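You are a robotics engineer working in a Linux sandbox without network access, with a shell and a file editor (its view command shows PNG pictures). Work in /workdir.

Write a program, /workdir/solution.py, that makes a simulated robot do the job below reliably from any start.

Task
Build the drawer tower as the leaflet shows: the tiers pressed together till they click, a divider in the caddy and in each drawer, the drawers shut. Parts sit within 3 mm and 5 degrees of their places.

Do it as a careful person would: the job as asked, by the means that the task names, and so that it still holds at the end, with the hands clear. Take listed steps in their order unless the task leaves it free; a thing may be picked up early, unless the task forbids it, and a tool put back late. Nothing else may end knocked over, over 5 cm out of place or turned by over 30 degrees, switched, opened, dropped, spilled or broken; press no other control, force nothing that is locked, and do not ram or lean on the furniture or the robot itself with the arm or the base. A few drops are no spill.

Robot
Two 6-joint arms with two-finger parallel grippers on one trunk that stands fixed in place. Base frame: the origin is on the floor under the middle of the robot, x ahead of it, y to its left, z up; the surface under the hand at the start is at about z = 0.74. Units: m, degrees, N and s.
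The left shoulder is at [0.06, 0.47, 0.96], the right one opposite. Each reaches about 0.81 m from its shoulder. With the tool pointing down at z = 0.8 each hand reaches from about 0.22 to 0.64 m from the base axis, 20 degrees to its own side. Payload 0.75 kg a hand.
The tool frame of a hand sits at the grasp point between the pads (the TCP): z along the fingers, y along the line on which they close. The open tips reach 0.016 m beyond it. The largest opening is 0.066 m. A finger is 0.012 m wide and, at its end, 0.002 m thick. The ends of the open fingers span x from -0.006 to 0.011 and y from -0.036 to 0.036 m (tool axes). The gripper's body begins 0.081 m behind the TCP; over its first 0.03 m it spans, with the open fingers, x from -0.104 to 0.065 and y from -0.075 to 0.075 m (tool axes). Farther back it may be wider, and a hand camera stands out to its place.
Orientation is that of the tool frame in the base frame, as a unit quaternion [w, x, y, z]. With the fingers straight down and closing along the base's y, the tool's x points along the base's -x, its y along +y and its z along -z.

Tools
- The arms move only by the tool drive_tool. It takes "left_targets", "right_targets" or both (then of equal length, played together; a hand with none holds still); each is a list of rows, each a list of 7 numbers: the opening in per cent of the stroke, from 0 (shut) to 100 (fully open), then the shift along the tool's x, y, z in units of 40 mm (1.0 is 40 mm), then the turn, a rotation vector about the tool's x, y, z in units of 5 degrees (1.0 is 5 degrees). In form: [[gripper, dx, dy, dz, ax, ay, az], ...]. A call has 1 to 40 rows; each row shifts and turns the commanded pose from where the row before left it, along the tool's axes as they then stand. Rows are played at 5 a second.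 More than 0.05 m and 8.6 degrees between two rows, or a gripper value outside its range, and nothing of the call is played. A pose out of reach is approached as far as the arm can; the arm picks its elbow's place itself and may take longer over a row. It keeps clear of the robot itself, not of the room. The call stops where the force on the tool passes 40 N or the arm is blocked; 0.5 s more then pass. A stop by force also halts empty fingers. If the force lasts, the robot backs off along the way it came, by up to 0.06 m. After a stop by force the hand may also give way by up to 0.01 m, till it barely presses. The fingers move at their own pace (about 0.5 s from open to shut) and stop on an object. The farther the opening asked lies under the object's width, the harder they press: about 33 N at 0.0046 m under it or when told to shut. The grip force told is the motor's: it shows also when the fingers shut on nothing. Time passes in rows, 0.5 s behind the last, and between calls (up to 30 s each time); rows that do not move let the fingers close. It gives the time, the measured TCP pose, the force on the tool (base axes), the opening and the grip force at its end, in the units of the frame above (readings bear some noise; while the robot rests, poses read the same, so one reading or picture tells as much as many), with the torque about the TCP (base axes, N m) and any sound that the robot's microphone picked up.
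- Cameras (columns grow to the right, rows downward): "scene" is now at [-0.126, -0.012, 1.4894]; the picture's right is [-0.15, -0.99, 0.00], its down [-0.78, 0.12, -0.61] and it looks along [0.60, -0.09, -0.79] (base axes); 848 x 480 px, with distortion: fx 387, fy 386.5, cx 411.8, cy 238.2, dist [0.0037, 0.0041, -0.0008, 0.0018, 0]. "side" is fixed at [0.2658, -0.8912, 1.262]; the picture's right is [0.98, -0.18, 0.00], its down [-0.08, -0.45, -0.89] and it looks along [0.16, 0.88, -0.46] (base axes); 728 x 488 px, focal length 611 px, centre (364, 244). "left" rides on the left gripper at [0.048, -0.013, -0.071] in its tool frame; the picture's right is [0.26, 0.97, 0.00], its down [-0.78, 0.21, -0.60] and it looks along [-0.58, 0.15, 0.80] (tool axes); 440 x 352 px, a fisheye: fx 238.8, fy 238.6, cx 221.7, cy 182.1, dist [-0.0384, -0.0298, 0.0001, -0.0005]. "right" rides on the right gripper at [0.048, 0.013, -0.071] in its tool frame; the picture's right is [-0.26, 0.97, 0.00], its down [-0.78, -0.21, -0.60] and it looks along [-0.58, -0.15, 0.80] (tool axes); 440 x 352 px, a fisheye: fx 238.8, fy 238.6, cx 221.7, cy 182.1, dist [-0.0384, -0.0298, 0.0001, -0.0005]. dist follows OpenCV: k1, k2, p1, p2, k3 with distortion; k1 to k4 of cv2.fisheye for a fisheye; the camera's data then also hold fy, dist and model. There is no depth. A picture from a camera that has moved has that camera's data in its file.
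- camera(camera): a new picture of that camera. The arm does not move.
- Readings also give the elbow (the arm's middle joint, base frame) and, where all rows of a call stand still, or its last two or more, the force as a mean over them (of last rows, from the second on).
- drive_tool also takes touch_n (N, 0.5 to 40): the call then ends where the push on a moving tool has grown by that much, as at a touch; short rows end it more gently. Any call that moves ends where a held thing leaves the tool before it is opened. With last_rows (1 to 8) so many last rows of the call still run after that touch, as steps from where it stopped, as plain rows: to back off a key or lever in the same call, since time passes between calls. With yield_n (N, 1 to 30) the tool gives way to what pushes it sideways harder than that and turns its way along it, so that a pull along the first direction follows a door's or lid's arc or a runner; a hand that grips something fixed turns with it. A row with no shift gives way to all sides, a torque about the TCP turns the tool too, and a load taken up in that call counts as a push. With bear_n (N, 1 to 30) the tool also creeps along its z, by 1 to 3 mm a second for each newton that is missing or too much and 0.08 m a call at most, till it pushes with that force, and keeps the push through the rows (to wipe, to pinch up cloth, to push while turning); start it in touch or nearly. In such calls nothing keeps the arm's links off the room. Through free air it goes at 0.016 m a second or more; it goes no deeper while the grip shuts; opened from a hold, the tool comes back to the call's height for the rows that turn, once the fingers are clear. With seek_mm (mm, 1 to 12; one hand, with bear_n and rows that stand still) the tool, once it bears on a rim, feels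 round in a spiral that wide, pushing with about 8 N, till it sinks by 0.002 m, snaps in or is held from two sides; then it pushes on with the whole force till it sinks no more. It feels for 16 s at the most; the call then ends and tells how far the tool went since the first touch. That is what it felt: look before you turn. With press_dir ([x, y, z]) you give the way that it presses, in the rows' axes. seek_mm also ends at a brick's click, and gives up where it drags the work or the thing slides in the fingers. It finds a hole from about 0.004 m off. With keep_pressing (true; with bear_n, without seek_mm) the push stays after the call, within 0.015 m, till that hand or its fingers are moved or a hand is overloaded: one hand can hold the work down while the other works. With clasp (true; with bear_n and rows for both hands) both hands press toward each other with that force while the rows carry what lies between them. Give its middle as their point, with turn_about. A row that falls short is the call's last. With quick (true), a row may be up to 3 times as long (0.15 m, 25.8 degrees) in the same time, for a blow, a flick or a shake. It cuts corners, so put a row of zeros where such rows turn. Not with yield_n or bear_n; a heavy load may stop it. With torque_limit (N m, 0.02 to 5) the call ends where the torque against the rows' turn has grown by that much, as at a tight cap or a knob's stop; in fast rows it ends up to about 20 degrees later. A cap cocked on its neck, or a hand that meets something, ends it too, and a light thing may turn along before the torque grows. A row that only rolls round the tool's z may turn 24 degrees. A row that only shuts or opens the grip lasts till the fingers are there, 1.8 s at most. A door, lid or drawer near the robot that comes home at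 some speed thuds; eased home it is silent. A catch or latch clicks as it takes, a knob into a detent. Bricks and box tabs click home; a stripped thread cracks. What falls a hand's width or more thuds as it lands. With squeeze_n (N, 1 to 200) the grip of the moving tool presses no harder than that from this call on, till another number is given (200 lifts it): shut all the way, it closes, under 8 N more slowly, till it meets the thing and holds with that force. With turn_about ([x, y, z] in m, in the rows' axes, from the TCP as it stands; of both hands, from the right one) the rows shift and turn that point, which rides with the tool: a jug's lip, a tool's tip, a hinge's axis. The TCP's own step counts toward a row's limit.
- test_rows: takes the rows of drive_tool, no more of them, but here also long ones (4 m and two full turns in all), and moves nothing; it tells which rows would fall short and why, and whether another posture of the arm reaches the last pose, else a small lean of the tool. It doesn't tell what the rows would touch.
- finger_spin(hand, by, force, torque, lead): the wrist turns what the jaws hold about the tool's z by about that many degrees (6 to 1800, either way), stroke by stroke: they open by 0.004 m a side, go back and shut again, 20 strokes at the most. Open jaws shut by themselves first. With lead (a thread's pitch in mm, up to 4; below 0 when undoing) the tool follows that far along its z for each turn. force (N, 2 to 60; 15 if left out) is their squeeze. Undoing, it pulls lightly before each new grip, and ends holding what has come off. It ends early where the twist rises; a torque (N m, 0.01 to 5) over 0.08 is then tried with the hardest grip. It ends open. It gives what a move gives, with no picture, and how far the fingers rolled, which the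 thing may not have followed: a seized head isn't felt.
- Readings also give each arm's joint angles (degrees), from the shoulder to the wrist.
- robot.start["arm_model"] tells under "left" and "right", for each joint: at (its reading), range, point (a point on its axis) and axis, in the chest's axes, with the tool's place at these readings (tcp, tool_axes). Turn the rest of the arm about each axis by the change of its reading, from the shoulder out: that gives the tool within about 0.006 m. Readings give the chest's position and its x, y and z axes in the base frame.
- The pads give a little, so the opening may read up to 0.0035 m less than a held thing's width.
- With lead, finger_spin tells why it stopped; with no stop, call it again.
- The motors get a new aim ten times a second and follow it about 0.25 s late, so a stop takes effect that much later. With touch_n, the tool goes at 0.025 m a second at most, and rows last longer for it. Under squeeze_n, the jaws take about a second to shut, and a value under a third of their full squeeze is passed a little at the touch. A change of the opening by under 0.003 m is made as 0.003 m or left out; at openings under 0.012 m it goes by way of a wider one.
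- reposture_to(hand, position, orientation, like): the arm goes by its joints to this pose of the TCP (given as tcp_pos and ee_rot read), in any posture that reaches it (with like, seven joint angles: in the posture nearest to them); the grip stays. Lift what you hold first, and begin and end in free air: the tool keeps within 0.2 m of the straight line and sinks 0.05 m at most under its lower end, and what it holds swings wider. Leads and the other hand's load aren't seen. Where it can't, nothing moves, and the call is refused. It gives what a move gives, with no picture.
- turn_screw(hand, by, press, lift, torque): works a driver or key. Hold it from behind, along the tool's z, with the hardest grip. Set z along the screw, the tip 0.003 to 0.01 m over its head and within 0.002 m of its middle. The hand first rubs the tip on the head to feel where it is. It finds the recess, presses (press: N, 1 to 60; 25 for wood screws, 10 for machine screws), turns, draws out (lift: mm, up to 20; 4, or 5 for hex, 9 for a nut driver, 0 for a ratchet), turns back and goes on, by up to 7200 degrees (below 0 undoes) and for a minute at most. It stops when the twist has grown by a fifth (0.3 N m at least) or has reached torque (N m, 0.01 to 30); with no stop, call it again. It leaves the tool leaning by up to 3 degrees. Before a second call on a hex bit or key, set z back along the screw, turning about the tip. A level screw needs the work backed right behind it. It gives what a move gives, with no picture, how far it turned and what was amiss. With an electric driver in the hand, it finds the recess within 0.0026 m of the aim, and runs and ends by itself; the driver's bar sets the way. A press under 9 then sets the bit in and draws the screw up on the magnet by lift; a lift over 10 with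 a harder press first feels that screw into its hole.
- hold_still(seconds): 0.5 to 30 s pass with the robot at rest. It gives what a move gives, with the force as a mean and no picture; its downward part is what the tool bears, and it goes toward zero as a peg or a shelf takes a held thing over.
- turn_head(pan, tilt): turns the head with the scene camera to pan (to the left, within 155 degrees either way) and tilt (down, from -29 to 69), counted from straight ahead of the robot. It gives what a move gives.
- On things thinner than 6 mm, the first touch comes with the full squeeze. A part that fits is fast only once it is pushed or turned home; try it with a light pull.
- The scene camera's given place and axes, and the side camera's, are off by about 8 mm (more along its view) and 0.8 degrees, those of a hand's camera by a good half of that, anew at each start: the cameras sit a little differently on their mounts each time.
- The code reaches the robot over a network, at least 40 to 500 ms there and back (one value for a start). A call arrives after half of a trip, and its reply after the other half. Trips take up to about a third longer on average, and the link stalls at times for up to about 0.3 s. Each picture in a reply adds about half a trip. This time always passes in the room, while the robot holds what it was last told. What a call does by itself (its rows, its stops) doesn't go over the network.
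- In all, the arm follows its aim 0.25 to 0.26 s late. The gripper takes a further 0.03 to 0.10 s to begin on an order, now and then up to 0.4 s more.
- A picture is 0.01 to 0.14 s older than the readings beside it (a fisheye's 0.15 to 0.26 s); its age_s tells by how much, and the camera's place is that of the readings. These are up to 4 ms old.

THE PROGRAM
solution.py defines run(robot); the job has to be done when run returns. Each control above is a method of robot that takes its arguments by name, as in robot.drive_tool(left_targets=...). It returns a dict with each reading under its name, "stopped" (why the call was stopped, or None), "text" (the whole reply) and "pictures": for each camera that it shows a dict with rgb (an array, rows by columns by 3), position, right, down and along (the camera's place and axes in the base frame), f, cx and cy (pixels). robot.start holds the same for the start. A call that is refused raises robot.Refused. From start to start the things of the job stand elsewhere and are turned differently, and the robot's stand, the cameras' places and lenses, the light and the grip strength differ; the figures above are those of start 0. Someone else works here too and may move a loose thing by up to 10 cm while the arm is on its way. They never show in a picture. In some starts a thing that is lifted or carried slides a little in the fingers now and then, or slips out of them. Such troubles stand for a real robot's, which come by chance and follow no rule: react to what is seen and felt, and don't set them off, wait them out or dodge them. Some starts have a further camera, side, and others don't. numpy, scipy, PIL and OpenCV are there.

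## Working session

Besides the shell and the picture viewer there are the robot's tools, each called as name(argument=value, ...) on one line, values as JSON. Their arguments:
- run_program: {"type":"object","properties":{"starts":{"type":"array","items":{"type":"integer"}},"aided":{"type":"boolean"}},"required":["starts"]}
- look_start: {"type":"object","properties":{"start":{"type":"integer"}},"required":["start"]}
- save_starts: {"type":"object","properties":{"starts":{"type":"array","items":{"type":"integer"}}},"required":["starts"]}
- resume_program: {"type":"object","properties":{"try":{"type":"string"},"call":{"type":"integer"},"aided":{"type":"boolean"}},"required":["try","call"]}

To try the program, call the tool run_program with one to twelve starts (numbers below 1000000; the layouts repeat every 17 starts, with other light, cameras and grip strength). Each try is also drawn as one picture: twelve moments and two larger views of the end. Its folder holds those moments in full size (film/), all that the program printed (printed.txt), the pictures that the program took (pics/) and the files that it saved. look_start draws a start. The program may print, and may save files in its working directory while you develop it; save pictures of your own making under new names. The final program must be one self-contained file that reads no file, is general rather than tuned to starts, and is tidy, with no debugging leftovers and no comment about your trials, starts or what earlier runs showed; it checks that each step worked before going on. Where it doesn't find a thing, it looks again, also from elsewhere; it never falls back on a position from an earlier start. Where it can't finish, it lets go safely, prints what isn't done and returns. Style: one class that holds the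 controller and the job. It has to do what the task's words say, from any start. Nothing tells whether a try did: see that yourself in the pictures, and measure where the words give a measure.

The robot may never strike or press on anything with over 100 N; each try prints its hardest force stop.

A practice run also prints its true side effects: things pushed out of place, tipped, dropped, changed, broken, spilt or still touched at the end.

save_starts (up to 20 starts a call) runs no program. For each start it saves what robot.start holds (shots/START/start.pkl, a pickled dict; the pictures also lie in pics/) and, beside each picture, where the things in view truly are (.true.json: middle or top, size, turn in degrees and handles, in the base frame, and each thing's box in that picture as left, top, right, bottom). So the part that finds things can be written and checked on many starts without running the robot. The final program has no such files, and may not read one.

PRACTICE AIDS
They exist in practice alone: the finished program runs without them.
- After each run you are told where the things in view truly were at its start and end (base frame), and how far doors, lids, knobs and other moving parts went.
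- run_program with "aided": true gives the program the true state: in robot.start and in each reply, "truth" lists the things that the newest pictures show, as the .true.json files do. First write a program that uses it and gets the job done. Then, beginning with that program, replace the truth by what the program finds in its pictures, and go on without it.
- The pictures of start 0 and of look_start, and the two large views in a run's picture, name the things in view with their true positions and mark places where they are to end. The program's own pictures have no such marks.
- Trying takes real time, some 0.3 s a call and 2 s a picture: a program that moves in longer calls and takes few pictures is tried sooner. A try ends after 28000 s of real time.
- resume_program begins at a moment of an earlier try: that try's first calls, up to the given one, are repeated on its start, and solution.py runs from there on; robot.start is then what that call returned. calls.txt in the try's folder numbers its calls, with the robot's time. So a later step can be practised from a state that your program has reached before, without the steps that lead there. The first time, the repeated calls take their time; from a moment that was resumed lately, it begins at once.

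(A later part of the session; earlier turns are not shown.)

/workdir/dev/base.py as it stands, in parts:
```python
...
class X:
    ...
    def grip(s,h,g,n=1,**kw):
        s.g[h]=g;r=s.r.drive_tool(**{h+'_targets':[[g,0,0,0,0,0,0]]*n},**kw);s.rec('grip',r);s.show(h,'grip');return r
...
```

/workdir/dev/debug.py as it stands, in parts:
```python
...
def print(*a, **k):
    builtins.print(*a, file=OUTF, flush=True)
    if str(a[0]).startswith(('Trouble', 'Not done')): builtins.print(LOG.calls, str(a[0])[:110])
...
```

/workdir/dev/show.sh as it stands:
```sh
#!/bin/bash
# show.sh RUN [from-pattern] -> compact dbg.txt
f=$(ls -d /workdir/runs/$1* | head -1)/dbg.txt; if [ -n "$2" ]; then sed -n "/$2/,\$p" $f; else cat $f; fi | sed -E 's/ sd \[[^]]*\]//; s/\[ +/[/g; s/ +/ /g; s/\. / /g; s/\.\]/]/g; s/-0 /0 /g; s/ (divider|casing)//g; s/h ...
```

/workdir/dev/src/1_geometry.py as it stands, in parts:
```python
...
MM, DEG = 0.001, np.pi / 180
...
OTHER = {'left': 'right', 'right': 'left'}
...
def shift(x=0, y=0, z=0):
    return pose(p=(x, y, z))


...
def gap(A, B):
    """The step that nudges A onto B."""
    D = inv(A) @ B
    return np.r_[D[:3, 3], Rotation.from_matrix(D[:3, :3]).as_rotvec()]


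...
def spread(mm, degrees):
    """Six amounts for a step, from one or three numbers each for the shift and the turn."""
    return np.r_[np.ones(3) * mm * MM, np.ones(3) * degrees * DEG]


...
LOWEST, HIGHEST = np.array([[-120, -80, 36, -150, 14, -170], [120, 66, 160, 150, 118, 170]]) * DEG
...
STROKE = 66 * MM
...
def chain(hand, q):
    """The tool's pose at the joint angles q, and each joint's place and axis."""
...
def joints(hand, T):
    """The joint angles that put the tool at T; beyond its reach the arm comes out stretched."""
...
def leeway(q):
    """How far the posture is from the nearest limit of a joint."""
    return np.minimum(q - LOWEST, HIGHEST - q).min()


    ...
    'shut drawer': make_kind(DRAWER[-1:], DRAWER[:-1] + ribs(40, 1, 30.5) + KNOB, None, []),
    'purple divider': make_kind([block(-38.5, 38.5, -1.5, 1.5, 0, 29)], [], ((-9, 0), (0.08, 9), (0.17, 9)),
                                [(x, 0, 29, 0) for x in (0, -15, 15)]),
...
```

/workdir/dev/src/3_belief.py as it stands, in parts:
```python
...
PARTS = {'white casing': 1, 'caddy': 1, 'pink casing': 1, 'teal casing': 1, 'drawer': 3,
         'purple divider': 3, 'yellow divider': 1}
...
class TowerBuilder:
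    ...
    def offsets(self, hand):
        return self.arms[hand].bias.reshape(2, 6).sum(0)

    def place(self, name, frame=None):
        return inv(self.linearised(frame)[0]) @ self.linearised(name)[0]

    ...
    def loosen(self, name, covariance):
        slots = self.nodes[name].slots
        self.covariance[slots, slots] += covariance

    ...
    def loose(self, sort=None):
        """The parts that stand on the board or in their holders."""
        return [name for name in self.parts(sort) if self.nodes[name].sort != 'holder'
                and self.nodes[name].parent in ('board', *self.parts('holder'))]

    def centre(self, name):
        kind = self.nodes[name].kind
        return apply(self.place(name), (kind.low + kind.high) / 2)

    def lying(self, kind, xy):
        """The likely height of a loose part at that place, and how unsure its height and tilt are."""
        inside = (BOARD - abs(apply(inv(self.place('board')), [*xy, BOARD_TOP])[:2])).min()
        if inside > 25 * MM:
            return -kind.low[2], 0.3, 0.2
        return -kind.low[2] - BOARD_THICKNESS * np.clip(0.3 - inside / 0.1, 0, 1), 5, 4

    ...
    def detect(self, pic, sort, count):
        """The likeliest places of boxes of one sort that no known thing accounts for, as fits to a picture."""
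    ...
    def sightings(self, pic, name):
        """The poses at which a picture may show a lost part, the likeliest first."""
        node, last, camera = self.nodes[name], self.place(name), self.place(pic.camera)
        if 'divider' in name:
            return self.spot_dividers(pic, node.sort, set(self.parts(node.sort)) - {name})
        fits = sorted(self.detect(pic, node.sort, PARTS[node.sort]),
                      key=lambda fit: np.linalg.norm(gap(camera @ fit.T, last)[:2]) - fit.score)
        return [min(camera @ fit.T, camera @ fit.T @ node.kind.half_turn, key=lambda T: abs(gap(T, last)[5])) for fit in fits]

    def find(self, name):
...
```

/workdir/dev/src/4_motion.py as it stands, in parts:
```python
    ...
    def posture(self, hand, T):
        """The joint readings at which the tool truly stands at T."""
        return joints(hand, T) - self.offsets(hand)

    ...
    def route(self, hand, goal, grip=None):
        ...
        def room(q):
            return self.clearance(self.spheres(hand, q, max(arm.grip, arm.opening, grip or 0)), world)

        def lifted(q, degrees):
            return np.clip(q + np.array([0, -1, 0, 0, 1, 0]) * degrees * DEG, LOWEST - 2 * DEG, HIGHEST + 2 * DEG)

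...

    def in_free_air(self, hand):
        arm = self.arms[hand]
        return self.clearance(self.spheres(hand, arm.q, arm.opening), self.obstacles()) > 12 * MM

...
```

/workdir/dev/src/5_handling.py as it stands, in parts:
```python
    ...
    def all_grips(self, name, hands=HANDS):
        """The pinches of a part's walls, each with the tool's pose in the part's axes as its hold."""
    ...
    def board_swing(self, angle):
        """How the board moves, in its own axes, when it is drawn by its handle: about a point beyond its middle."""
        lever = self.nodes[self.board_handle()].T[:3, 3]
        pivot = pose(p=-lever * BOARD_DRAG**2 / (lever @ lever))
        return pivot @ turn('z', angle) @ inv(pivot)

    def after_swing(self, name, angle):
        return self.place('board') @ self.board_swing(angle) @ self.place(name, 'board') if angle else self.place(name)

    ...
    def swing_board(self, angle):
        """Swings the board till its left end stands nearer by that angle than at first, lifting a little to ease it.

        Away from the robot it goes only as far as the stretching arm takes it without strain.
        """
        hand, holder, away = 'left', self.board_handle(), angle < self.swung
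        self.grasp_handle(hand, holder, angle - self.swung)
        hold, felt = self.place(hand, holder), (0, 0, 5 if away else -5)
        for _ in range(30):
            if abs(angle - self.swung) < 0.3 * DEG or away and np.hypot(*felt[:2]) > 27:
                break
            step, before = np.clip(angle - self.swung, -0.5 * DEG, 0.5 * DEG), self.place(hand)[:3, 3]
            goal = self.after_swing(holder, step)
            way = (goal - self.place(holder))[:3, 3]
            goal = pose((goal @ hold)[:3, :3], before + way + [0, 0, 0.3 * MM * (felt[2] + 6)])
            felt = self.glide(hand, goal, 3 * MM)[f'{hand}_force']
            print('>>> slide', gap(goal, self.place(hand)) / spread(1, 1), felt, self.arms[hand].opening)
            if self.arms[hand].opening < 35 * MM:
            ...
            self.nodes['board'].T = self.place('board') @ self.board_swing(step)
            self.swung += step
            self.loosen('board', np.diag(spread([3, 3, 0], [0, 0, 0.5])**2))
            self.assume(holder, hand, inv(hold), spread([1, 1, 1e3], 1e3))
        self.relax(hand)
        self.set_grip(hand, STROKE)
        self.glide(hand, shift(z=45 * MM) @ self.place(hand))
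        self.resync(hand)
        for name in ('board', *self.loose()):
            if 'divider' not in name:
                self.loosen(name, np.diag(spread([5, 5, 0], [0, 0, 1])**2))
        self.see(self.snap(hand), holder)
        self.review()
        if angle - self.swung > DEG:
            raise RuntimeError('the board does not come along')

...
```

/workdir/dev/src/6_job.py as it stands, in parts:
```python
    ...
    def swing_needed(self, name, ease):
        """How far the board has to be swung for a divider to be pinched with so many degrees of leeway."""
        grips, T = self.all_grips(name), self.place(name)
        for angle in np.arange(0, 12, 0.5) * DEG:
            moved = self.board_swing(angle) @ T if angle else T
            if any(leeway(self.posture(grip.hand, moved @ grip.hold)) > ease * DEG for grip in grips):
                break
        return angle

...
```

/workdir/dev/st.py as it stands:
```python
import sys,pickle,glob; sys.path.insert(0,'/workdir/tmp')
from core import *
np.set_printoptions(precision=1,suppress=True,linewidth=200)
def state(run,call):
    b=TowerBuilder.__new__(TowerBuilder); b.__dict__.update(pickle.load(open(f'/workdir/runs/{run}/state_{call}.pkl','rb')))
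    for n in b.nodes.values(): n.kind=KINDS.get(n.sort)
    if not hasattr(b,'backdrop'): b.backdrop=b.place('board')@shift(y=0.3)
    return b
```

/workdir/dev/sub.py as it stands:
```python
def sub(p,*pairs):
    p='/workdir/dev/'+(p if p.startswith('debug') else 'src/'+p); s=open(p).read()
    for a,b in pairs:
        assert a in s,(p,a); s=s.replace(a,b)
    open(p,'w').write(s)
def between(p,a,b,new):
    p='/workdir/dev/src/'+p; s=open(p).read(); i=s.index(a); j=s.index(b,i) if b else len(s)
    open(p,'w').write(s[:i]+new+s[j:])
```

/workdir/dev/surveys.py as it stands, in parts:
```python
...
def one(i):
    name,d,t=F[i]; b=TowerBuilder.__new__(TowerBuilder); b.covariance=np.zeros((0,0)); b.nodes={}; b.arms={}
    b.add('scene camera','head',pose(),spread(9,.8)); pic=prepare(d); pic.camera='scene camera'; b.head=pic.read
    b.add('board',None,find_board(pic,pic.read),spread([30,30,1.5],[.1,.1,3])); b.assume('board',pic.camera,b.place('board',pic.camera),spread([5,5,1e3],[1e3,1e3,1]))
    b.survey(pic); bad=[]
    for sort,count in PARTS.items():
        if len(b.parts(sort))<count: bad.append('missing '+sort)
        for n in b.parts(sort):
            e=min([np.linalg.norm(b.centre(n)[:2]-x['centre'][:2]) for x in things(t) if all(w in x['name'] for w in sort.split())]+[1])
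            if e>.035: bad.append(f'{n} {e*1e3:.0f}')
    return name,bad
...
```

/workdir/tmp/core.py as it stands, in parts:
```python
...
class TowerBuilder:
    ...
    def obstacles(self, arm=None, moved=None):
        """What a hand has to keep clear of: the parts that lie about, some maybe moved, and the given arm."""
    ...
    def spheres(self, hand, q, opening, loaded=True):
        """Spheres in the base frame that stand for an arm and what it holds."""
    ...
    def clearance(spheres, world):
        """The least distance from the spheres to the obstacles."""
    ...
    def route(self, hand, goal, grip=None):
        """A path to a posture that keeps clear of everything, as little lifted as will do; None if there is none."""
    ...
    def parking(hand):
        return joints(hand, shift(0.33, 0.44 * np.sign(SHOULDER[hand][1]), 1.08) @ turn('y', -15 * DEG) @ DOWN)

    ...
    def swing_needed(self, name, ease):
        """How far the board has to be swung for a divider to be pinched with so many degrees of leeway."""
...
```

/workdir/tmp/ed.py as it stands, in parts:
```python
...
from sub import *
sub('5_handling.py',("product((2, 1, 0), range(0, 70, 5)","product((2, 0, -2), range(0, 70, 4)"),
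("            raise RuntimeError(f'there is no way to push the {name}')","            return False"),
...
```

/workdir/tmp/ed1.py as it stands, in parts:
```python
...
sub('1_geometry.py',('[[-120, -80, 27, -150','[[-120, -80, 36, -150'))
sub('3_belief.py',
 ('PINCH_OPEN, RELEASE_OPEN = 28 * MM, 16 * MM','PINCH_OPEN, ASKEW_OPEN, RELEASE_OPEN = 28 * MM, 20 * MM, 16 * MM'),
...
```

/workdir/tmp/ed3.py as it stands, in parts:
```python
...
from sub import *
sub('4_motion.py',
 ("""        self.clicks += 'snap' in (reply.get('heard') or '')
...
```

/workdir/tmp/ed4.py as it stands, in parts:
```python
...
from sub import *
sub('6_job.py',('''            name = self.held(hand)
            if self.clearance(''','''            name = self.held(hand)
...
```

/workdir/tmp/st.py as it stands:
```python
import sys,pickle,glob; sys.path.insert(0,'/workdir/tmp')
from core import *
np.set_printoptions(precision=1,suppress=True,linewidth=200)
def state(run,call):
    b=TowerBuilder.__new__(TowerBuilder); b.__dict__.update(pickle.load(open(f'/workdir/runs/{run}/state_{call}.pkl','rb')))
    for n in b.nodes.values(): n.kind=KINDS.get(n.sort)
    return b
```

```bash
cd /workdir && W=150 dev/show.sh 046_start119 "== add_divider \['teal" | head -32; echo ......; W=150 dev/show.sh 046_start121 "== return_board" | grep -vE 'yellow|rel |align' | head -60 | cut -c1-120
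```

```text
== add_divider ['teal']: call 422 t 905.6
 c424 p101 f266 scene white: ok 0.67/88 s2 [0.1 1.8 0.1 0.1 -0.1 -0.2] 
 c424 p101 f267 scene caddy: ok 0.75/38 s0 [-0.1 0 0.1 0 0 0 ] T [8.1 2.3 -1.3] -0.5 0.4/0
- c424 fit_divider ['drawer 3']
- c424 swing_board []
 c426 p102 f268 left H-purple 1: ok 0.77/65 s2 [-1 0.7 1.3 0.1 0.1 -0.2] 
>>> slide [3.67 1.19 3.09 -0.33 0 0.38] [16.8, -13.9, -13.8] 0.0499
>>> slide [2.13 0.4 -1.3 -0.22 0.36 0.04] [16.3, -12.9, -12.9] 0.0499
>>> slide [2.61 0.78 -0.47 -0.38 0.53 0.06] [16.7, -15.5, -10.1] 0.0499
>>> slide [1.05 0.59 -1.04 0.03 0.1 -0.19] [17.6, -15.1, -10.9] 0.0499
>>> slide [1.08 -0.61 -1.36 -0.19 -0.03 -0.16] [13.3, -10.6, -8.2] 0.0499
>>> slide [1.14 0.89 0.26 0.12 0.32 -0.12] [17.9, -16.6, -9.4] 0.0499
>>> slide [1.55 0.34 -0.34 0.07 0.17 -0.11] [16.0, -15.8, -9.4] 0.0499
>>> slide [0.86 -0.18 -0.56 -0.05 0.19 -0.22] [18.3, -15.9, -4.1] 0.0499
>>> slide [-0.49 -0.17 0.14 0.18 0.04 -0.39] [17.2, -13.8, -3.0] 0.0499
>>> slide [-0.39 -0.16 0.52 0.13 0.05 -0.48] [16.2, -17.3, -3.8] 0.0499
>>> slide [-0.75 -0.48 0.45 -0.18 -0.29 -0.58] [16.4, -16.1, -4.2] 0.0499
>>> slide [-0.58 -0.2 -0.11 0.1 -0.2 -0.55] [14.4, -12.6, -4.3] 0.0499
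>>> slide [-0.8 -0.14 0.05 0.12 0.01 -0.48] [13.6, -14.3, -3.2] 0.0499
 c450 p103 f269 left H-purple 1: ok 0.78/49 s1 [-0.6 -1.7 1.5 0 0.2 1.2] 
 c452 p104 f270 scene white: ok 0.67/89 s1 [-3.6 0.7 0.1 0 -0.1 -0.5] 
 c452 p104 f271 scene caddy: ok 0.44/42 s2 [-2.2 -8.3 -0.2 0 0 -0.8] T [4.3 7 0.9] 0.7 0.4/11
- c452 find ['caddy']
- c453 inspect ['caddy']
 c455 p106 f279 right caddy: NO 0.29/101 0.26/113 s0 [0 0 0 0 0 0] T [280 -47.1 -11.6] -88.8 0.0/11
 c457 p107 f283 right caddy: NO 0.27/89 0.26/98 s0 [0 0 0 0 0 0] T [280 -47.1 -11.6] -88.8 0.0/11
Trouble: the right arm finds no free way.
== get_clear: call 457 t 979.7
- c459 find ['white']
- c459 inspect ['white']
 c461 p109 f285 right white: ok 0.64/184 0.64/184 s9 [0.3 1.8 -0.2 0.6 0.5 0.5] T [4.1 3.8 -0.2] -0.3 0.3/0
- c461 find ['caddy']
......
== return_board []: call 594 t 1146.8
 c596 p136 f337 scene white: ok 0.70/116 s1 [-0.3 -0.5 -0.1 0.1 0 -0.3] 
 c596 p136 f338 scene caddy: ok 0.55/44 s2 [0.1 0.1 0.1 0 0.1 -0.1] T [0.6 5.9 6.7] 3.9 0.6/9
- c596 swing_board []
 c598 p137 f339 left H-purple 1: ok 0.82/46 s3 [4.5 0.5 -0.5 0.1 -0.3 0.5] 
>>> slide [-5.7 -1.49 -0.73 0.53 -0.6 -0.32] [-13.8, 10.9, 10.8] 0.0499
>>> slide [-5.63 -1.23 1.4 0.13 -0.58 -0.5 ] [-11.5, 7.7, 6.6] 0.0499
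>>> slide [-4.56 -0.95 0.92 -0.26 -0.56 -0.58] [-12.9, 9.7, 2.6] 0.0499
>>> slide [-3.22 -0.48 0.75 0.62 -0.11 -0.36] [-21.5, 18.2, 14.9] 0.0499
 c616 p138 f340 left H-purple 1: ok 0.80/45 s1 [1.7 -0.1 0.8 0 0.1 0.6] 
 c618 p139 f341 scene white: ok 0.69/118 s1 [1.4 0.6 0 0.1 0 -0.7] 
 c618 p139 f342 scene caddy: ok 0.57/43 s4 [7.8 -2.5 0.2 -0.1 0.1 -2.2] T [-2.4 4.9 6.9] 2.3 0.7/9
== add_tier ['caddy', 'teal']: call 618 t 1188.6
 c619 p140 f343 scene white: ok 0.69/118 s7 [0 -0.1 -0.1 0.1 0 0 ] 
 c619 p140 f344 scene caddy: ok 0.59/43 s3 [0.1 -0.8 0.1 -0.1 0.1 -0.6] T [-2.9 5.4 6.9] 1.7 0.8/9
- c619 stack ['caddy', 'teal']
- c619 pick ['caddy']
 c621 p141 f345 right caddy: ok 0.74/96 s93 [3 7.4 -1.9 0.5 -0.2 -0.9] T [-2.8 4.4 5.9] 1.4 0.8/9
 c623 p142 f346 right caddy: ok 0.72/109 s81 [0.1 1.3 -0.5 -0.2 0 -0.7] T [-2.6 4.1 5.6] 1.1 0.8/9
 c633 p143 f347 left white: ok 0.71/162 0.71/162 s34 [1.7 -2.1 -2.1 -0.2 0.4 0.2] T [4.1 0.7 1.4] -0.6 0.5/1
 c635 p144 f349 left caddy: ok 0.85/105 s9 [-8.3 3.1 -5.9 1 5.1 0.5] T [5.8 -0.2 1.3] 0.2 6.5/6
 c638 p145 f350 left caddy: ok 0.86/108 s1 [1.2 0.5 -1.2 0.2 -0.2 0 ] T [6.1 -0.4 1.4] 0.4 2.3/2
 c641 p146 f351 left caddy: ok 0.85/127 s1 [-0.6 -0.2 0.7 -0.1 0.1 -0.1] T [5.3 -0.2 1.4] 0.3 1.9/2
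- c649 release ['caddy', 'teal']
 c652 p147 f352 left caddy: ok 0.88/91 s1 [1.8 2.4 -0.1 0.8 1.2 -0.2] T [6.2 0.4 1.5] 0.2 1.9/1
- c652 press ['caddy']
 !! 663 ['heard: snap']
>>> press 18.75932808145005 [8.5, 12.8, 23.7] [0.22 -1.29 0.24 -1.02 0.17 0.93]
== add_divider ['caddy']: call 665 t 1268.5
 c667 p148 f353 scene white: ok 0.70/131 s29 [3.9 -0.5 -0.4 0 0.4 -0.1] 
- c667 fit_divider ['caddy']
 c681 p151 f356 left white: ok 0.82/172 s13 [-2.1 -0.8 -2.7 0.2 0.6 -0.2] T [2 0.5 0.8] 0.1 1.1/1
 c683 p152 f357 left white: ok 0.81/156 s4 [-0.9 1.5 0.3 0.2 0.1 0 ] T [2 0.4 0.8] 0.1 1.1/1
 c684 p153 f359 right white: ok 0.65/127 0.68/127 s4 [-3 -1.5 3.2 -0.4 0.2 -0.2] T [1.9 0.5 0.7] 0.1 1.1/1
 c688 p154 f362 left white: ok 0.80/155 s2 [0 0.2 -0.2 0 0 0 ] T [2 0.4 0.7] 0.1 1.1/1
 c689 p155 f364 right white: ok 0.76/132 s1 [-0.5 -0.2 -0.1 0 0.1 0 ] T [2 0.4 0.7] 0.1 1.1/1
 c696 p156 f366 left white: ok 0.81/154 s1 [0 0.1 0 0 0 0 ] T [2 0.4 0.7] 0.1 1.1/1
 c697 p157 f368 right white: ok 0.81/174 s3 [-0.2 0.4 0.2 0.1 0.2 0.1] T [2.1 0.3 0.7] 0.0 1.2/1
 c702 p158 f370 left white: ok 0.81/151 s4 [-0.5 -1.5 0 0.1 0 0 ] T [1.3 0 0.7] 0.1 1.2/1
 c703 p159 f372 right white: ok 0.78/211 s0 [-0.5 0.3 0.1 0.1 0.1 0.1] T [1.4 0 0.7] 0.1 1.2/1
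 c713 p160 f374 left white: ok 0.82/155 s1 [0.3 0 0 0 0 0.4] T [2.1 0 0.7] 0.4 1.2/1
== finish []: call 713 t 1343.1
 c716 p161 f376 scene white: ok 0.71/131 s19 [-0.7 0.1 -0.7 -0.1 0.3 -0.2] 
- c716 finish []
Trouble: the left arm finds no free way.
== get_clear: call 716 t 1356.1
- c717 find ['white']
- c717 inspect ['white']
 c719 p163 f377 left white: ok 0.56/250 0.56/250 s2 [-1.6 -0.4 -0.9 -0.2 0.2 -0.1] T [2.6 0.3 0.4] 0.2 1.4/1
- c719 finish []
 c721 p164 f379 left white: ok 0.60/292 0.61/292 s5 [-1.5 0.8 -0.7 0 -0.1 -0.2] T [2.9 0 0.3] 0.1 1.4/1
>>> ajar {'drawer 1': np.float64(-0.0003409492595667085), 'drawer 2': np.float64(0.0004681987906730578), 'drawer 3': np.
- c721 push_knob []
Trouble: the left arm finds no free way.
== get_clear: call 721 t 1372.4
Trouble: the left arm finds no free way.
== get_clear: call 721 t 1372.4
Trouble: the left arm finds no free way.
== get_clear: call 721 t 1372.4
Trouble: the left arm finds no free way.
```

```bash
cd /workdir && sed -i 's/if e>.035:/if .035<e<1:/' dev/surveys.py; sed -n 1,150p dev/src/1_geometry.py | sed -n '60,150p'; cat > tmp/r.py <<'EOF'
import sys; sys.path.insert(0,'dev')
from st import *
def why(b,hand,q):
    w=b.obstacles(OTHER[hand]); s=b.spheres(hand,q,max(b.arms[hand].opening,b.arms[hand].grip))
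    c=[b.clearance(s[i:i+1],w) for i in range(len(s))]; i=int(np.argmin(c)); return round(c[i]*1e3),i,len(s),np.round(s[i]*1e3)
for run,call,hand in (('046_start119',457,'right'),('046_start119',515,'right'),('046_start121',716,'left'),('046_start121',721,'left'),('046_start135',602,'left')):
    b=state(run,call); q=b.arms[hand].q
    print(run,call,q/DEG,b.place(hand)[:3,3]*1e3,why(b,hand,q),'park',b.parking(hand)/DEG,why(b,hand,b.parking(hand))[0], b.route(hand,b.parking(hand)) is not None)
print(LOWEST/DEG,HIGHEST/DEG)
EOF
python tmp/r.py
```

```text
    return T @ pose(cv2.Rodrigues(np.array(step[3:], float))[0], step[:3])


def gap(A, B):
    """The step that nudges A onto B."""
    D = inv(A) @ B
    return np.r_[D[:3, 3], Rotation.from_matrix(D[:3, :3]).as_rotvec()]


def adjoint(T):
    """Carries a small step from the axes of T to those in which T is given."""
    R, (x, y, z) = T[:3, :3], T[:3, 3]
    return np.block([[R, np.array([[0, -z, y], [z, 0, -x], [-y, x, 0]]) @ R], [np.zeros((3, 3)), R]])


def spread(mm, degrees):
    """Six amounts for a step, from one or three numbers each for the shift and the turn."""
    return np.r_[np.ones(3) * mm * MM, np.ones(3) * degrees * DEG]


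def heading(T):
    return np.arctan2(T[1, 0], T[0, 0])


def lattice(low, high, pitch):
    """Points about a pitch apart that fill a rectangle in the plane z = 0."""
    return np.array(list(itertools.product(*(np.linspace(a, b, int((b - a) / pitch) + 2) for a, b in zip(low, high)), [0])))


# ---------------------------------------------------------------- the robot

SHOULDER = {'left': np.array([0.06, 0.47, 0.96]), 'right': np.array([0.06, -0.47, 0.96])}
JOINT_SIGNS = {'left': np.array([-1, 1, 1, -1, 1, -1]), 'right': np.ones(6)}
LINKS = (('z', shift()), ('y', shift(0.06, 0, 0.3) @ turn('y', -np.pi / 2)), ('y', shift(0.3)),
         ('x', shift()), ('y', shift()), ('x', shift(0.1997) @ turn('y', np.pi / 2)))
LOWEST, HIGHEST = np.array([[-120, -80, 36, -150, 14, -170], [120, 66, 160, 150, 118, 170]]) * DEG
SAG = np.array([0, -0.33, 0.15, 0, -0.12, 0]) * DEG           # a joint's aim less its angle, without friction
SLACK = np.array([0.08, 0.72, 0.28, 0.21, 0.19, 0.18]) * DEG  # how far friction keeps a joint behind its aim
STIFFNESS = np.array([45, 280, 240, 10, 40, 10])              # N m for each radian between aim and angle
OFFSET = np.array([1, 1, 1, 2.2, 2.2, 2.2]) * DEG             # lasting error of a joint's reading
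WANDER = np.array([0.2, 0.3, 0.3, 0.35, 0.35, 0.35]) * DEG    # the part of that error that changes with posture
STROKE = 66 * MM
TIP = np.array([4.5, 0, 15]) * MM
DOWN = turn('y', np.pi)


def chain(hand, q):
    """The tool's pose at the joint angles q, and each joint's place and axis."""
    T, places, axes = pose(p=SHOULDER[hand]), [], []
    for angle, (axis, link) in zip(q, LINKS):
        places.append(T[:3, 3])
        axes.append(T[:3, 'xyz'.index(axis)])
        T = T @ turn(axis, angle) @ link
    return T, np.array(places), np.array(axes)


def joints(hand, T):
    """The joint angles that put the tool at T; beyond its reach the arm comes out stretched."""
    upper, bend = np.hypot(0.3, 0.06), np.arctan2(0.06, 0.3)
    w = (T @ inv(LINKS[5][1]))[:3, 3] - SHOULDER[hand]
    elbow = np.arccos(np.clip((w @ w - upper**2 - 0.3**2) / (2 * upper * 0.3), -1, 1))
    waist = np.arctan2(w[1], w[0])
    lift = np.arctan2(np.hypot(*w[:2]), w[2]) - np.arctan2(0.3 * np.sin(elbow), upper + 0.3 * np.cos(elbow)) - bend
    M = inv(turn('z', waist) @ turn('y', lift + elbow + bend - np.pi / 2)) @ T @ turn('y', -np.pi / 2)
    return np.array([waist, lift, elbow + bend, np.arctan2(M[1, 0], -M[2, 0]),
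                     np.arccos(np.clip(M[0, 0], -1, 1)), np.arctan2(M[0, 1], M[0, 2])])


def fingers_at(point, angle, lean):
    """The tool's pose that has the fingertips at a point, from above, turned by an angle and leaning in the pads' plane."""
    return pose(p=point) @ turn('z', angle) @ turn('y', lean) @ DOWN @ pose(p=-TIP)


def leeway(q):
    """How far the posture is from the nearest limit of a joint."""
    return np.minimum(q - LOWEST, HIGHEST - q).min()


def finger_edge(back, front, outer):
    """A point on an edge of the finger on the +y side, so many mm back from its tip, with the jaws shut."""
    x = 9.2 + 0.223 * back if front else -0.185 * back
    return np.array([x, outer * min(2.5 + 0.375 * back, 32), 15 - back]) * MM


FINGER = np.array([finger_edge(back, *edge) for back in (*range(0, 48, 6), *range(48, 97, 12))
                   for edge in itertools.product((0, 1), repeat=2)])
PALM = np.array([(x, y, z, 5) for x in (-25, 0, 25) for y in range(-72, 73, 24) for z in (-84, -110)]
                + [(x, y, -100, 20) for x in (-86, -60, -35) for y in (-15, 15)]
                + [(48, y, z, 18) for y in (-13, 13) for z in (-82, -100)]
                + [(x, 0, z, 40) for x in (-75, -35, 0) for z in (-130, -165)] + [(0, 0, -200, 45)]) * MM

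046_start119 457 [ -9.1  44.1  45.   15.6  77.5 -60.9] [ 666.4 -510.5  955.3] (27, 116, 176, array([ 599., -466., 1035.,    5.])) park [  7.8 -26.3 113.   -2.1  78.5   8. ] 70 True
046_start119 515 [-12.8  36.8  75.6  38.8  49.7 -60.7] [ 653.4 -507.5  895.8] (20, 1, 176, array([ 644., -471.,  888.,    0.])) park [  7.8 -26.3 113.   -2.1  78.5   8. ] 70 False
046_start121 716 [ -6.9 -26.9 113.3   0.8  78.3  -6.8] [ 329.8  442.  1082.4] (70, 163, 176, array([ 60., 470., 960.,  50.])) park [ -7.8 -26.3 113.    2.1  78.5  -8. ] 70 True
046_start121 721 [-79.8   8.  120.2  52.3  38.2 -75.8] [228.9  78.9 909.2] (21, 52, 176, array([216.,  50., 892.,   0.])) park [ -7.8 -26.3 113.    2.1  78.5  -8. ] 70 False
046_start135 602 [ -45.8   23.8  125.5  -79.4   22.9 -154.3] [290.5 120.4 789.3] (13, 146, 176, array([204., 189., 863.,  20.])) park [ -7.8 -26.3 113.    2.1  78.5  -8. ] 70 True
[-120.  -80.   36. -150.   14. -170.] [120.  66. 160. 150. 118. 170.]
```

```bash
cd /workdir && cat >> tmp/r.py <<'EOF'
print()
for run,call,hand in (('046_start119',515,'right'),('046_start121',721,'left')):
    b=state(run,call); q=b.arms[hand].q; g=b.parking(hand)
    l=q+np.array([0,-1,0,0,1,0])*28*DEG
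    print([why(b,hand,x)[:2] for x in np.linspace(q,g,22)][:12]); print([why(b,hand,x)[:2] for x in np.linspace(q,l,10)]); print([np.round(chain(hand,x)[0][:3,3]*1e3) for x in np.linspace(q,l,4)])
EOF
python tmp/r.py | tail -6; sed -n 150,175p dev/src/1_geometry.py
```

```text
[(20, 1), (12, 1), (5, 1), (10, 0), (24, 0), (39, 0), (38, 52), (44, 52), (56, 53), (70, 53), (70, 163), (70, 163)]
[(20, 1), (16, 1), (12, 1), (9, 1), (14, 0), (27, 0), (40, 175), (44, 175), (47, 175), (51, 175)]
[array([ 646., -506.,  892.]), array([ 624., -488.,  978.]), array([ 587., -471., 1058.]), array([ 537., -453., 1130.])]
[(21, 52), (8, 57), (16, 85), (31, 89), (47, 65), (60, 73), (70, 163), (70, 163), (70, 163), (70, 163), (70, 163), (70, 163)]
[(21, 52), (13, 52), (11, 53), (18, 53), (36, 53), (58, 55), (70, 163), (70, 163), (70, 163), (70, 163)]
[array([230.,  81., 907.]), array([244., 107., 972.]), array([ 253.,  145., 1033.]), array([ 257.,  192., 1085.])]


def hand_spheres(opening):
    """Spheres (centre and radius) that stand for a hand, in its tool's axes."""
    finger = np.c_[FINGER + [0, opening / 2, 0], np.zeros(len(FINGER))]
    return np.vstack([finger, finger * [1, -1, 1, 1], PALM])


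def arm_spheres(places):
    shoulder, elbow, wrist = places[1:4]
    return np.c_[np.vstack([np.linspace(shoulder, elbow, 6), np.linspace(elbow, wrist, 7)]), np.full(13, 0.05)]


# ---------------------------------------------------------------- the parts

FACES = np.array([[0, 1, 3, 2], [4, 6, 7, 5], [0, 4, 5, 1], [2, 3, 7, 6], [0, 2, 6, 4], [1, 5, 7, 3]])
EDGES = [(*sorted(set(FACES[f]) & set(FACES[g])), f, g) for f in range(6) for g in range(f) if f // 2 != g // 2]


def block(x0, x1, y0, y1, z0, z1, z1_back=None):
    """The corners of a block given in mm; its top may slope up to the back."""
    corners = np.array(list(itertools.product(sorted((x0, x1)), (y0, y1), (z0, z1))), float)
    if z1_back is not None:
        corners[[3, 7], 2] = z1_back
    return corners * MM
```

```bash
cd /workdir && cat > tmp/b.py <<'EOF'
import sys,glob,re; sys.path.insert(0,'dev')
from st import *
for d in sorted(glob.glob('runs/04[26]_*')):
    r=d.split('/')[1]
    cs=sorted(int(re.findall(r'state_(\d+)',f)[0]) for f in glob.glob(f'runs/{r}/state_*.pkl'))
    if len(cs)<3: continue
    B0=state(r,cs[1]).place('board'); out=[]; prev=0; pb=None
    for c in cs[1:]:
        b=state(r,c)
        if b.done>=12 and r<'046':break
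        if round(b.swung*57.3,1)!=prev:
            if not out:
                far=max(pb.loose('purple divider'),key=lambda n:pb.centre(n)[0])
                out.append(('need',[round(pb.swing_needed(far,e)/DEG,1) for e in (-2,0,2,4,6)],np.round(pb.offsets('left')/DEG,1)[[1,2,4]].tolist()))
            prev=round(b.swung*57.3,1); out.append((prev,round(np.linalg.norm((b.place('board')-B0)[:2,3])*1e3)))
        pb=b
    if out: print(r,int(r.split('start')[1])%17,str(out).replace('np.float64',''))
EOF
python tmp/b.py; W=150 dev/show.sh 046_start130 "== return_board" | head -18 | cut -c1-110
```

```text
042_start102 0 [('need', [(2.5), (3.5), (4.5), (5.0), (6.0)], [-0.2, 0.4, 0.2]), ((3.2), 28)]
042_start103 1 [('need', [(3.5), (4.5), (5.0), (6.0), (7.0)], [0.3, -0.8, 2.4]), ((4.0), 31)]
042_start104 2 [('need', [(9.5), (10.0), (11.0), (11.5), (11.5)], [-0.5, 0.6, -0.9]), ((6.5), 51)]
042_start106 4 [('need', [(3.5), (4.5), (5.0), (6.0), (6.5)], [-0.0, -0.1, 0.4]), ((3.7), 27)]
042_start112 10 [('need', [(0.0), (0.5), (1.5), (2.0), (3.0)], [-0.1, -0.1, 1.6]), ((2.0), 20)]
042_start113 11 [('need', [(10.5), (11.5), (11.5), (11.5), (11.5)], [0.0, 0.0, 1.7]), ((7.9), 60)]
042_start114 12 [('need', [(7.0), (7.5), (8.0), (9.0), (10.0)], [-0.3, 0.4, -0.4]), ((6.0), 54)]
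042_start115 13 [('need', [(1.0), (1.5), (2.5), (3.5), (4.5)], [-0.3, -0.1, 0.4]), ((2.3), 16)]
042_start117 15 [('need', [(4.5), (5.0), (5.5), (6.5), (7.0)], [0.1, -0.4, -0.4]), ((4.5), 34)]
046_start119 0 [('need', [(2.5), (3.0), (4.0), (5.0), (6.0)], [0.0, 0.2, 0.2]), ((5.8), 52)]
046_start121 2 [('need', [(9.0), (10.0), (11.0), (11.5), (11.5)], [-0.3, 0.3, -0.9]), ((11.3), 85), ((10.6), 83)]
046_start123 4 [('need', [(3.0), (3.5), (4.5), (5.0), (6.0)], [0.0, -0.3, 0.6]), ((6.0), 48)]
046_start124 5 [('need', [(0.0), (0.0), (0.5), (1.0), (2.0)], [0.1, -0.2, -1.4]), ((1.8), 15)]
046_start130 11 [('need', [(10.5), (11.0), (11.5), (11.5), (11.5)], [0.0, 0.1, 1.6]), ((11.2), 88)]
046_start131 12 [('need', [(7.0), (7.5), (8.5), (9.0), (10.0)], [-0.3, 0.4, -0.4]), ((9.8), 76), ((0.0), 2)]
== return_board []: call 535 t 978.2
 c537 p126 f320 scene white: ok 0.68/122 s1 [-0.2 2.9 0 0.1 0 -0.3] 
 c537 p126 f321 scene caddy: ok 0.79/56 s44 [-0.7 -0.4 -0.4 0 -0.1 0 ] T [-7.5 -1.1 2.9] 0.2 15.0/13
- c537 swing_board []
 c539 p127 f322 left H-purple 1: ok 0.75/60 s3 [2.5 1.7 0.7 0.2 0 0.4] 
>>> slide [-5.7 -1.8 -1.24 0 -0.65 -0.38] [-2.0, -1.9, -7.7] 0.0498
>>> slide [-3.93 -1.08 -2.94 0.38 -0.27 -0.5 ] [-23.0, 17.7, 17.8] 0.0502
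 c551 p128 f323 left H-purple 1: ok 0.78/49 s1 [0.6 0.8 0.9 0.1 0.1 0.3] 
 c553 p129 f324 scene white: ok 0.69/121 s0 [0 0.2 0 0.1 0 -0.2] 
 c553 p129 f325 scene caddy: ok 0.78/56 s2 [-1.9 -3.5 0.2 0.1 -0.4 -0.2] T [-9.6 1.7 3.7] 0.2 14.6/13
== add_tier ['caddy', 'teal']: call 553 t 1012.7
 c554 p130 f326 scene white: ok 0.68/121 s1 [0 0.1 -0.1 0.1 0 0 ] 
 c554 p130 f327 scene caddy: ok 0.77/56 s1 [0.1 -0.1 0.1 0 -0.3 0 ] T [-9.7 1.7 3.7] 0.1 14.4/13
- c554 stack ['caddy', 'teal']
- c554 pick ['caddy']
 c556 p131 f328 right caddy: ok 0.87/95 s15 [3.1 2.7 -3.2 -0.4 -0.8 -0.6] T [-7.3 1 1.8] -0.1 13.9/13
 c558 p132 f329 right caddy: ok 0.82/130 s5 [-0.3 0.7 0.7 -0.1 -0.2 0.3] T [-6.7 0.9 1.4] -0.1 13.8/13
 c568 p133 f330 left white: ok 0.74/168 s20 [0.1 -2.7 0.1 -0.3 0.8 0.1] T [-4.5 -1 0.1] -0.2 0.4/2
```

```bash
cd /workdir && cat > tmp/e.py <<'EOF'
import sys; sys.path.insert(0,'dev')
from sub import *
sub('6_job.py',('''        grips, T = self.all_grips(name), self.place(name)
        for angle in np.arange(0, 12, 0.5) * DEG:
            moved = self.board_swing(angle) @ T if angle else T
            if any(leeway(self.posture(grip.hand, moved @ grip.hold)) > ease * DEG for grip in grips):''',
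'''        grips = self.all_grips(name)
        for angle in np.arange(0, 12, 0.5) * DEG:
            T = self.after_swing(name, angle)
            if any(leeway(self.posture(grip.hand, T @ grip.hold)) > ease * DEG for grip in grips):'''))
sub('5_handling.py',('''away and np.hypot(*felt[:2]) > 27:''','''away and np.hypot(*felt[:2]) - 0.55 * felt[2] > 25.5:'''),
('''        for name in ('board', *self.loose()):
            if 'divider' not in name:
                self.loosen(name, np.diag(spread([5, 5, 0], [0, 0, 1])**2))
''','''        self.loosen('board', np.diag(spread([5, 5, 0], [0, 0, 1])**2))
        for name in self.loose():
            if 'divider' not in name:
                _, rise, tilt = self.lying(self.nodes[name].kind, self.centre(name)[:2])
                self.loosen(name, np.diag(spread([5, 5, rise], [tilt, tilt, 1 + tilt / 2])**2))
'''))
sub('3_belief.py',('''        fits = sorted(self.detect(pic, node.sort, PARTS[node.sort]),
                      key=lambda fit: np.linalg.norm(gap(camera @ fit.T, last)[:2]) - fit.score)
        return [min(camera @ fit.T, camera @ fit.T @ node.kind.half_turn, key=lambda T: abs(gap(T, last)[5])) for fit in fits]
''','''        found = [(fit.score - min(0.2, np.linalg.norm(gap(camera @ fit.T, last)[:2])), camera @ fit.T)
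                 for fit in self.detect(pic, node.sort, PARTS[node.sort])]
        return [min(T, T @ node.kind.half_turn, key=lambda T: abs(gap(T, last)[5]))
                for worth, T in sorted(found, key=lambda pair: -pair[0]) if worth > 0.36]
'''))
between('4_motion.py','''        def lifted(q, degrees):''','''    def in_free_air''','''        def raised(q, amount):
            return q + np.array([0, -1, 0, 0, 1, 0]) * amount * DEG

        def drawn_back(q, amount):
            return joints(hand, shift(z=4 * amount * MM) @ chain(hand, q)[0] @ shift(z=-4 * amount * MM))

        ends, best = [(q, room(q) - 3 * MM) for q in (arm.q, goal)], (-np.inf, None)
        lifts = sorted(itertools.product((0, 5, 10, 18, 28), repeat=2), key=sum)
        for detour, lift, (a, b) in itertools.product(([], [self.parking(hand)]), (raised, drawn_back), lifts):
            corners = [arm.q, *np.clip([lift(arm.q, a), *detour, lift(goal, b)], LOWEST - 2 * DEG, HIGHEST + 2 * DEG), goal]
            path = [q for p, r in zip(corners, corners[1:]) if abs(r - p).max() > 1e-6
                    for q in np.linspace(p, r, int(np.linalg.norm((r - p) / [3, 3, 4, 7, 6, 7]) / DEG) + 2)[1:]]
            spare = np.inf
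            for q in path:
                wanted, free = min(0.03, *(least + 0.06 * np.linalg.norm(q - end) for end, least in ends)), room(q)
                spare = min(spare, (free - wanted) * (1 if wanted > 25 * MM else 3))
                if spare < best[0] or free < min(wanted - 7 * MM, 8 * MM):
                    break
            else:
                if spare > 0:
                    return path or [goal]
                if spare > best[0] + 2 * MM:
                    best = spare, path
        return best[1]

''')
EOF
python tmp/e.py; dev/build.sh dbg; grep -n "def in_free_air" -B3 -A2 dev/src/4_motion.py | head -12; cat > tmp/r.py <<'EOF'
import sys,time; sys.path.insert(0,'dev')
from st import *
for run,call,hand in (('046_start119',457,'right'),('046_start119',515,'right'),('046_start121',721,'left'),('046_start135',602,'left')):
    b=state(run,call); t=time.time(); p=b.route(hand,b.parking(hand)); w=b.obstacles(OTHER[hand])
    print(len(p),[round(b.clearance(b.spheres(hand,q,STROKE),w)*1e3) for q in p[:8]],round(time.time()-t,2))
EOF
python tmp/r.py; W=150 dev/show.sh 046_start135 | grep -B8 -A3 Trouble | cut -c1-120; echo; W=150 dev/show.sh 046_start123 "== add_divider \['teal" | grep -v 'slide\|align' | sed -n 8,48p | cut -c1-130
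```

```text
206-                    best = spare, path
207-        return best[1]
208-
209:    def in_free_air(self, hand):
210-        arm = self.arms[hand]
211-        return self.clearance(self.spheres(hand, arm.q, arm.opening), self.obstacles()) > 12 * MM
33 [33, 34, 35, 38, 39, 43, 49, 56] 0.15
28 [24, 20, 23, 17, 16, 23, 34, 45] 0.52
34 [24, 27, 31, 36, 42, 32, 32, 42] 0.72
34 [10, 7, 10, 18, 18, 21, 27, 35] 0.03
== finish []: call 575 t 983.0
 c578 p139 f339 scene white: ok 0.68/118 s2 [0.1 -0.2 0 -0.1 0 -0.1] 
- c578 finish []
 c580 p140 f340 left white: ok 0.55/319 0.55/319 s7 [-2.4 -1.1 0 -0.4 0 0.8] T [-4.8 -1.6 0.4] -0.2 0.4/0
>>> ajar {'drawer 1': np.float64(0.0004323422013817746), 'drawer 2': np.float64(-0.00022274991315393566), 'drawer 3': np
- c580 push_knob []
- c587 push_knob []
- c594 push_knob []
Trouble: the left arm finds no free way.
== get_clear: call 602 t 1053.2
- c604 find ['white']
- c604 inspect ['white']

 c475 p106 f259 scene white: ok 0.66/111 s3 [-2.6 -0.1 -0.1 -0.1 -0.2 -0.2] 
 c475 p106 f260 scene caddy: ok 0.72/44 s0 [2 0.8 0 0 0 -0.4] T [-1 -0.7 -0.3] 0.9 0.1/0
- c475 pick ['purple 3']
 c477 p107 f261 left purple 3: ok 0.79/17 s0 [0.3 0.7 -0.7 0 -0.1 -0.3] T [-0.4 4.7 -0.8] 0.5 0.1/0
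 c479 p108 f262 left purple 3: ok 0.75/23 s1 [1.5 0 -0.2 0.5 -0.1 -0.4] T [-0.4 5.4 -0.8] 0.1 0.4/0
 c490 p109 f263 right white: ok 0.65/174 0.65/174 s4 [0.4 -0.9 -1.9 0.3 0.3 0 ] T [-0.8 -0.1 0.5] -0.4 0.2/0
 c492 p110 f265 right white: ok 0.64/151 0.64/150 s1 [-0.1 -0.3 0.4 -0.1 0.1 0 ] T [-0.7 -0.1 0.5] -0.4 0.2/0
 c492 p110 f267 right purple 3: ok 0.84/28 s5 [-7.1 0.9 4.4 0.5 0.5 0 ] T [-0.7 0.3 0.4] -0.6 0.8/1
 c493 p111 f268 left white: ok 0.78/137 s5 [-3.3 0.4 3 0.3 0.6 0.4] T [-0.8 0.2 0.4] -0.2 0.1/0
 c493 p111 f269 left purple 3: ok 0.82/24 s1 [-0.2 0 0 -0.2 -0.1 0.2] T [-0.8 0.1 0.4] -0.7 1.1/1
> c493 rel [-11 -0.1 53.5 -1.1 -0.3 -0.4] off [0 0.2 1 ]
 c496 p112 f270 right white: ok 0.66/147 0.66/147 s1 [-0.1 0 0 0 0 0 ] T [-0.8 0.2 0.4] -0.2 0.1/0
 c496 p112 f272 right purple 3: ok 0.84/24 s0 [0.4 -0.1 -0.2 -0.1 -0.3 0 ] T [-1.2 0.1 0.8] -0.1 1.0/1
 c497 p113 f273 left white: ok 0.84/196 s2 [-0.5 -0.2 -0.3 -0.1 0.2 0.1] T [-0.7 0.2 0.5] -0.2 0.1/0
 c497 p113 f274 left purple 3: ok 0.85/24 s1 [-0.1 -0.1 0 -0.1 0 0.1] T [-1.2 0.2 0 ] -0.1 1.0/1
> c497 rel [1.4 -2.1 47 -0.8 -0.7 0.1] off [0.5 0.1 0.5]
 c505 p114 f275 right white: ok 0.68/150 0.68/149 s1 [0.1 0 0.1 0 0 0 ] T [-0.7 0.2 0.4] -0.2 0.1/0
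 c505 p114 f277 right purple 3: ok 0.78/19 s0 [-0.1 -0.1 -0.5 -0.1 0 0 ] T [-1.6 0.6 -0.2] -0.6 0.7/1
 c506 p115 f278 left white: ok 0.76/243 s1 [0.3 -0.6 -0.4 -0.1 0 0.1] T [-0.7 0.3 0.5] -0.1 0.1/0
 c506 p115 f279 left purple 3: ok 0.79/24 s0 [-0.1 0 0 -0.1 0 0 ] T [-1.4 0.3 0.1] -0.5 0.7/1
> c506 rel [-0.5 0.2 37.1 0.6 0.3 -0.4] off [0.7 0 0.6]
 c513 p116 f280 right white: ok 0.68/147 0.68/147 s0 [0.1 0.1 0 0 0 0.1] T [-0.8 0.2 0.5] -0.1 0.1/0
 c513 p116 f282 right purple 3: ok 0.78/22 s0 [0.2 0.1 0 0 -0.2 0 ] T [-0.6 0.4 0.5] -0.0 0.3/1
 c514 p117 f283 left white: ok 0.75/269 s0 [0 -0.4 -0.2 0 0 0.2] T [-0.8 0.2 0.5] 0.0 0.1/0
 c514 p117 f284 left purple 3: ok 0.61/22 0.61/23 s0 [0 0 0 0 0 0] T [-0.6 0.2 0.6] -0.1 0.3/1
> c514 rel [0 4.2 20.6 0.2 -0.1 -0.1] off [-0.3 0.1 1.1]
 c516 p118 f286 right white: ok 0.68/146 0.68/146 s0 [0.1 0 0 0 0 0.1] T [-0.9 0.1 0.5] 0.1 0.1/0
 c516 p118 f288 right purple 3: ok 0.69/26 s1 [-0.2 0.5 -0.1 0.2 0 -0.1] T [-0.7 0 0.5] -0.2 0.2/1
 c517 p119 f289 left white: ok 0.72/275 0.72/275 s2 [-0.1 0.4 -0.3 0.1 0 -0.1] T [-0.8 0.2 0.4] 0.0 0.1/0
 c517 p119 f291 left purple 3: ok 0.61/22 0.60/22 s0 [0 0 0.1 0 -0.1 0 ] T [-0.7 0.3 0.3] -0.2 0.3/1
> c517 rel [-0.4 9.1 18.4 0 -0.3 -0.2] off [-0.2 0 0.9]
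 c519 p120 f293 right white: ok 0.68/145 0.68/145 s0 [0 -0.1 0.1 0 0 -0.1] T [-0.8 0.2 0.4] -0.0 0.1/0
 c519 p120 f295 right purple 3: ok 0.86/26 s0 [-0.1 -0.4 0.1 -0.1 -0.2 0 ] T [-1.3 0.6 0.6] -0.3 0.6/1
 c520 p121 f296 left white: ok 0.78/166 s4 [0.1 0.5 -1.1 0.1 0 0.1] T [-0.8 0.2 0.4] 0.0 0.1/0
 c520 p121 f297 left purple 3: ok 0.83/24 s2 [-0.1 -0.1 0.1 0 -0.1 0 ] T [-1.3 1 0.6] -0.4 0.7/1
> c520 rel [0.2 8.3 52.7 -0.3 -0.7 -0.4] off [0.4 -0.7 1.2]
 c523 p122 f298 right white: ok 0.67/151 0.67/151 s3 [0 -0.1 0.2 -0.1 0 0 ] T [-0.8 0.3 0.4] 0.0 0.1/0
 c523 p122 f300 right purple 3: ok 0.79/24 s0 [0.3 -0.2 -0.7 -0.2 -0.1 0 ] T [-1.2 1.3 -0.8] -0.1 0.8/0
 c524 p123 f301 left white: ok 0.82/205 s6 [0.1 -1.2 0.5 -0.1 0 0 ] T [-0.8 0.3 0.4] 0.0 0.1/0
 c524 p123 f302 left purple 3: ok 0.83/25 s0 [-0.1 0 0 0 0 0 ] T [-1 0.6 -0.6] 0.0 0.7/0
> c524 rel [0.8 -1.4 48.5 -0.7 0 0 ] off [0.1 -0.2 0 ]
```

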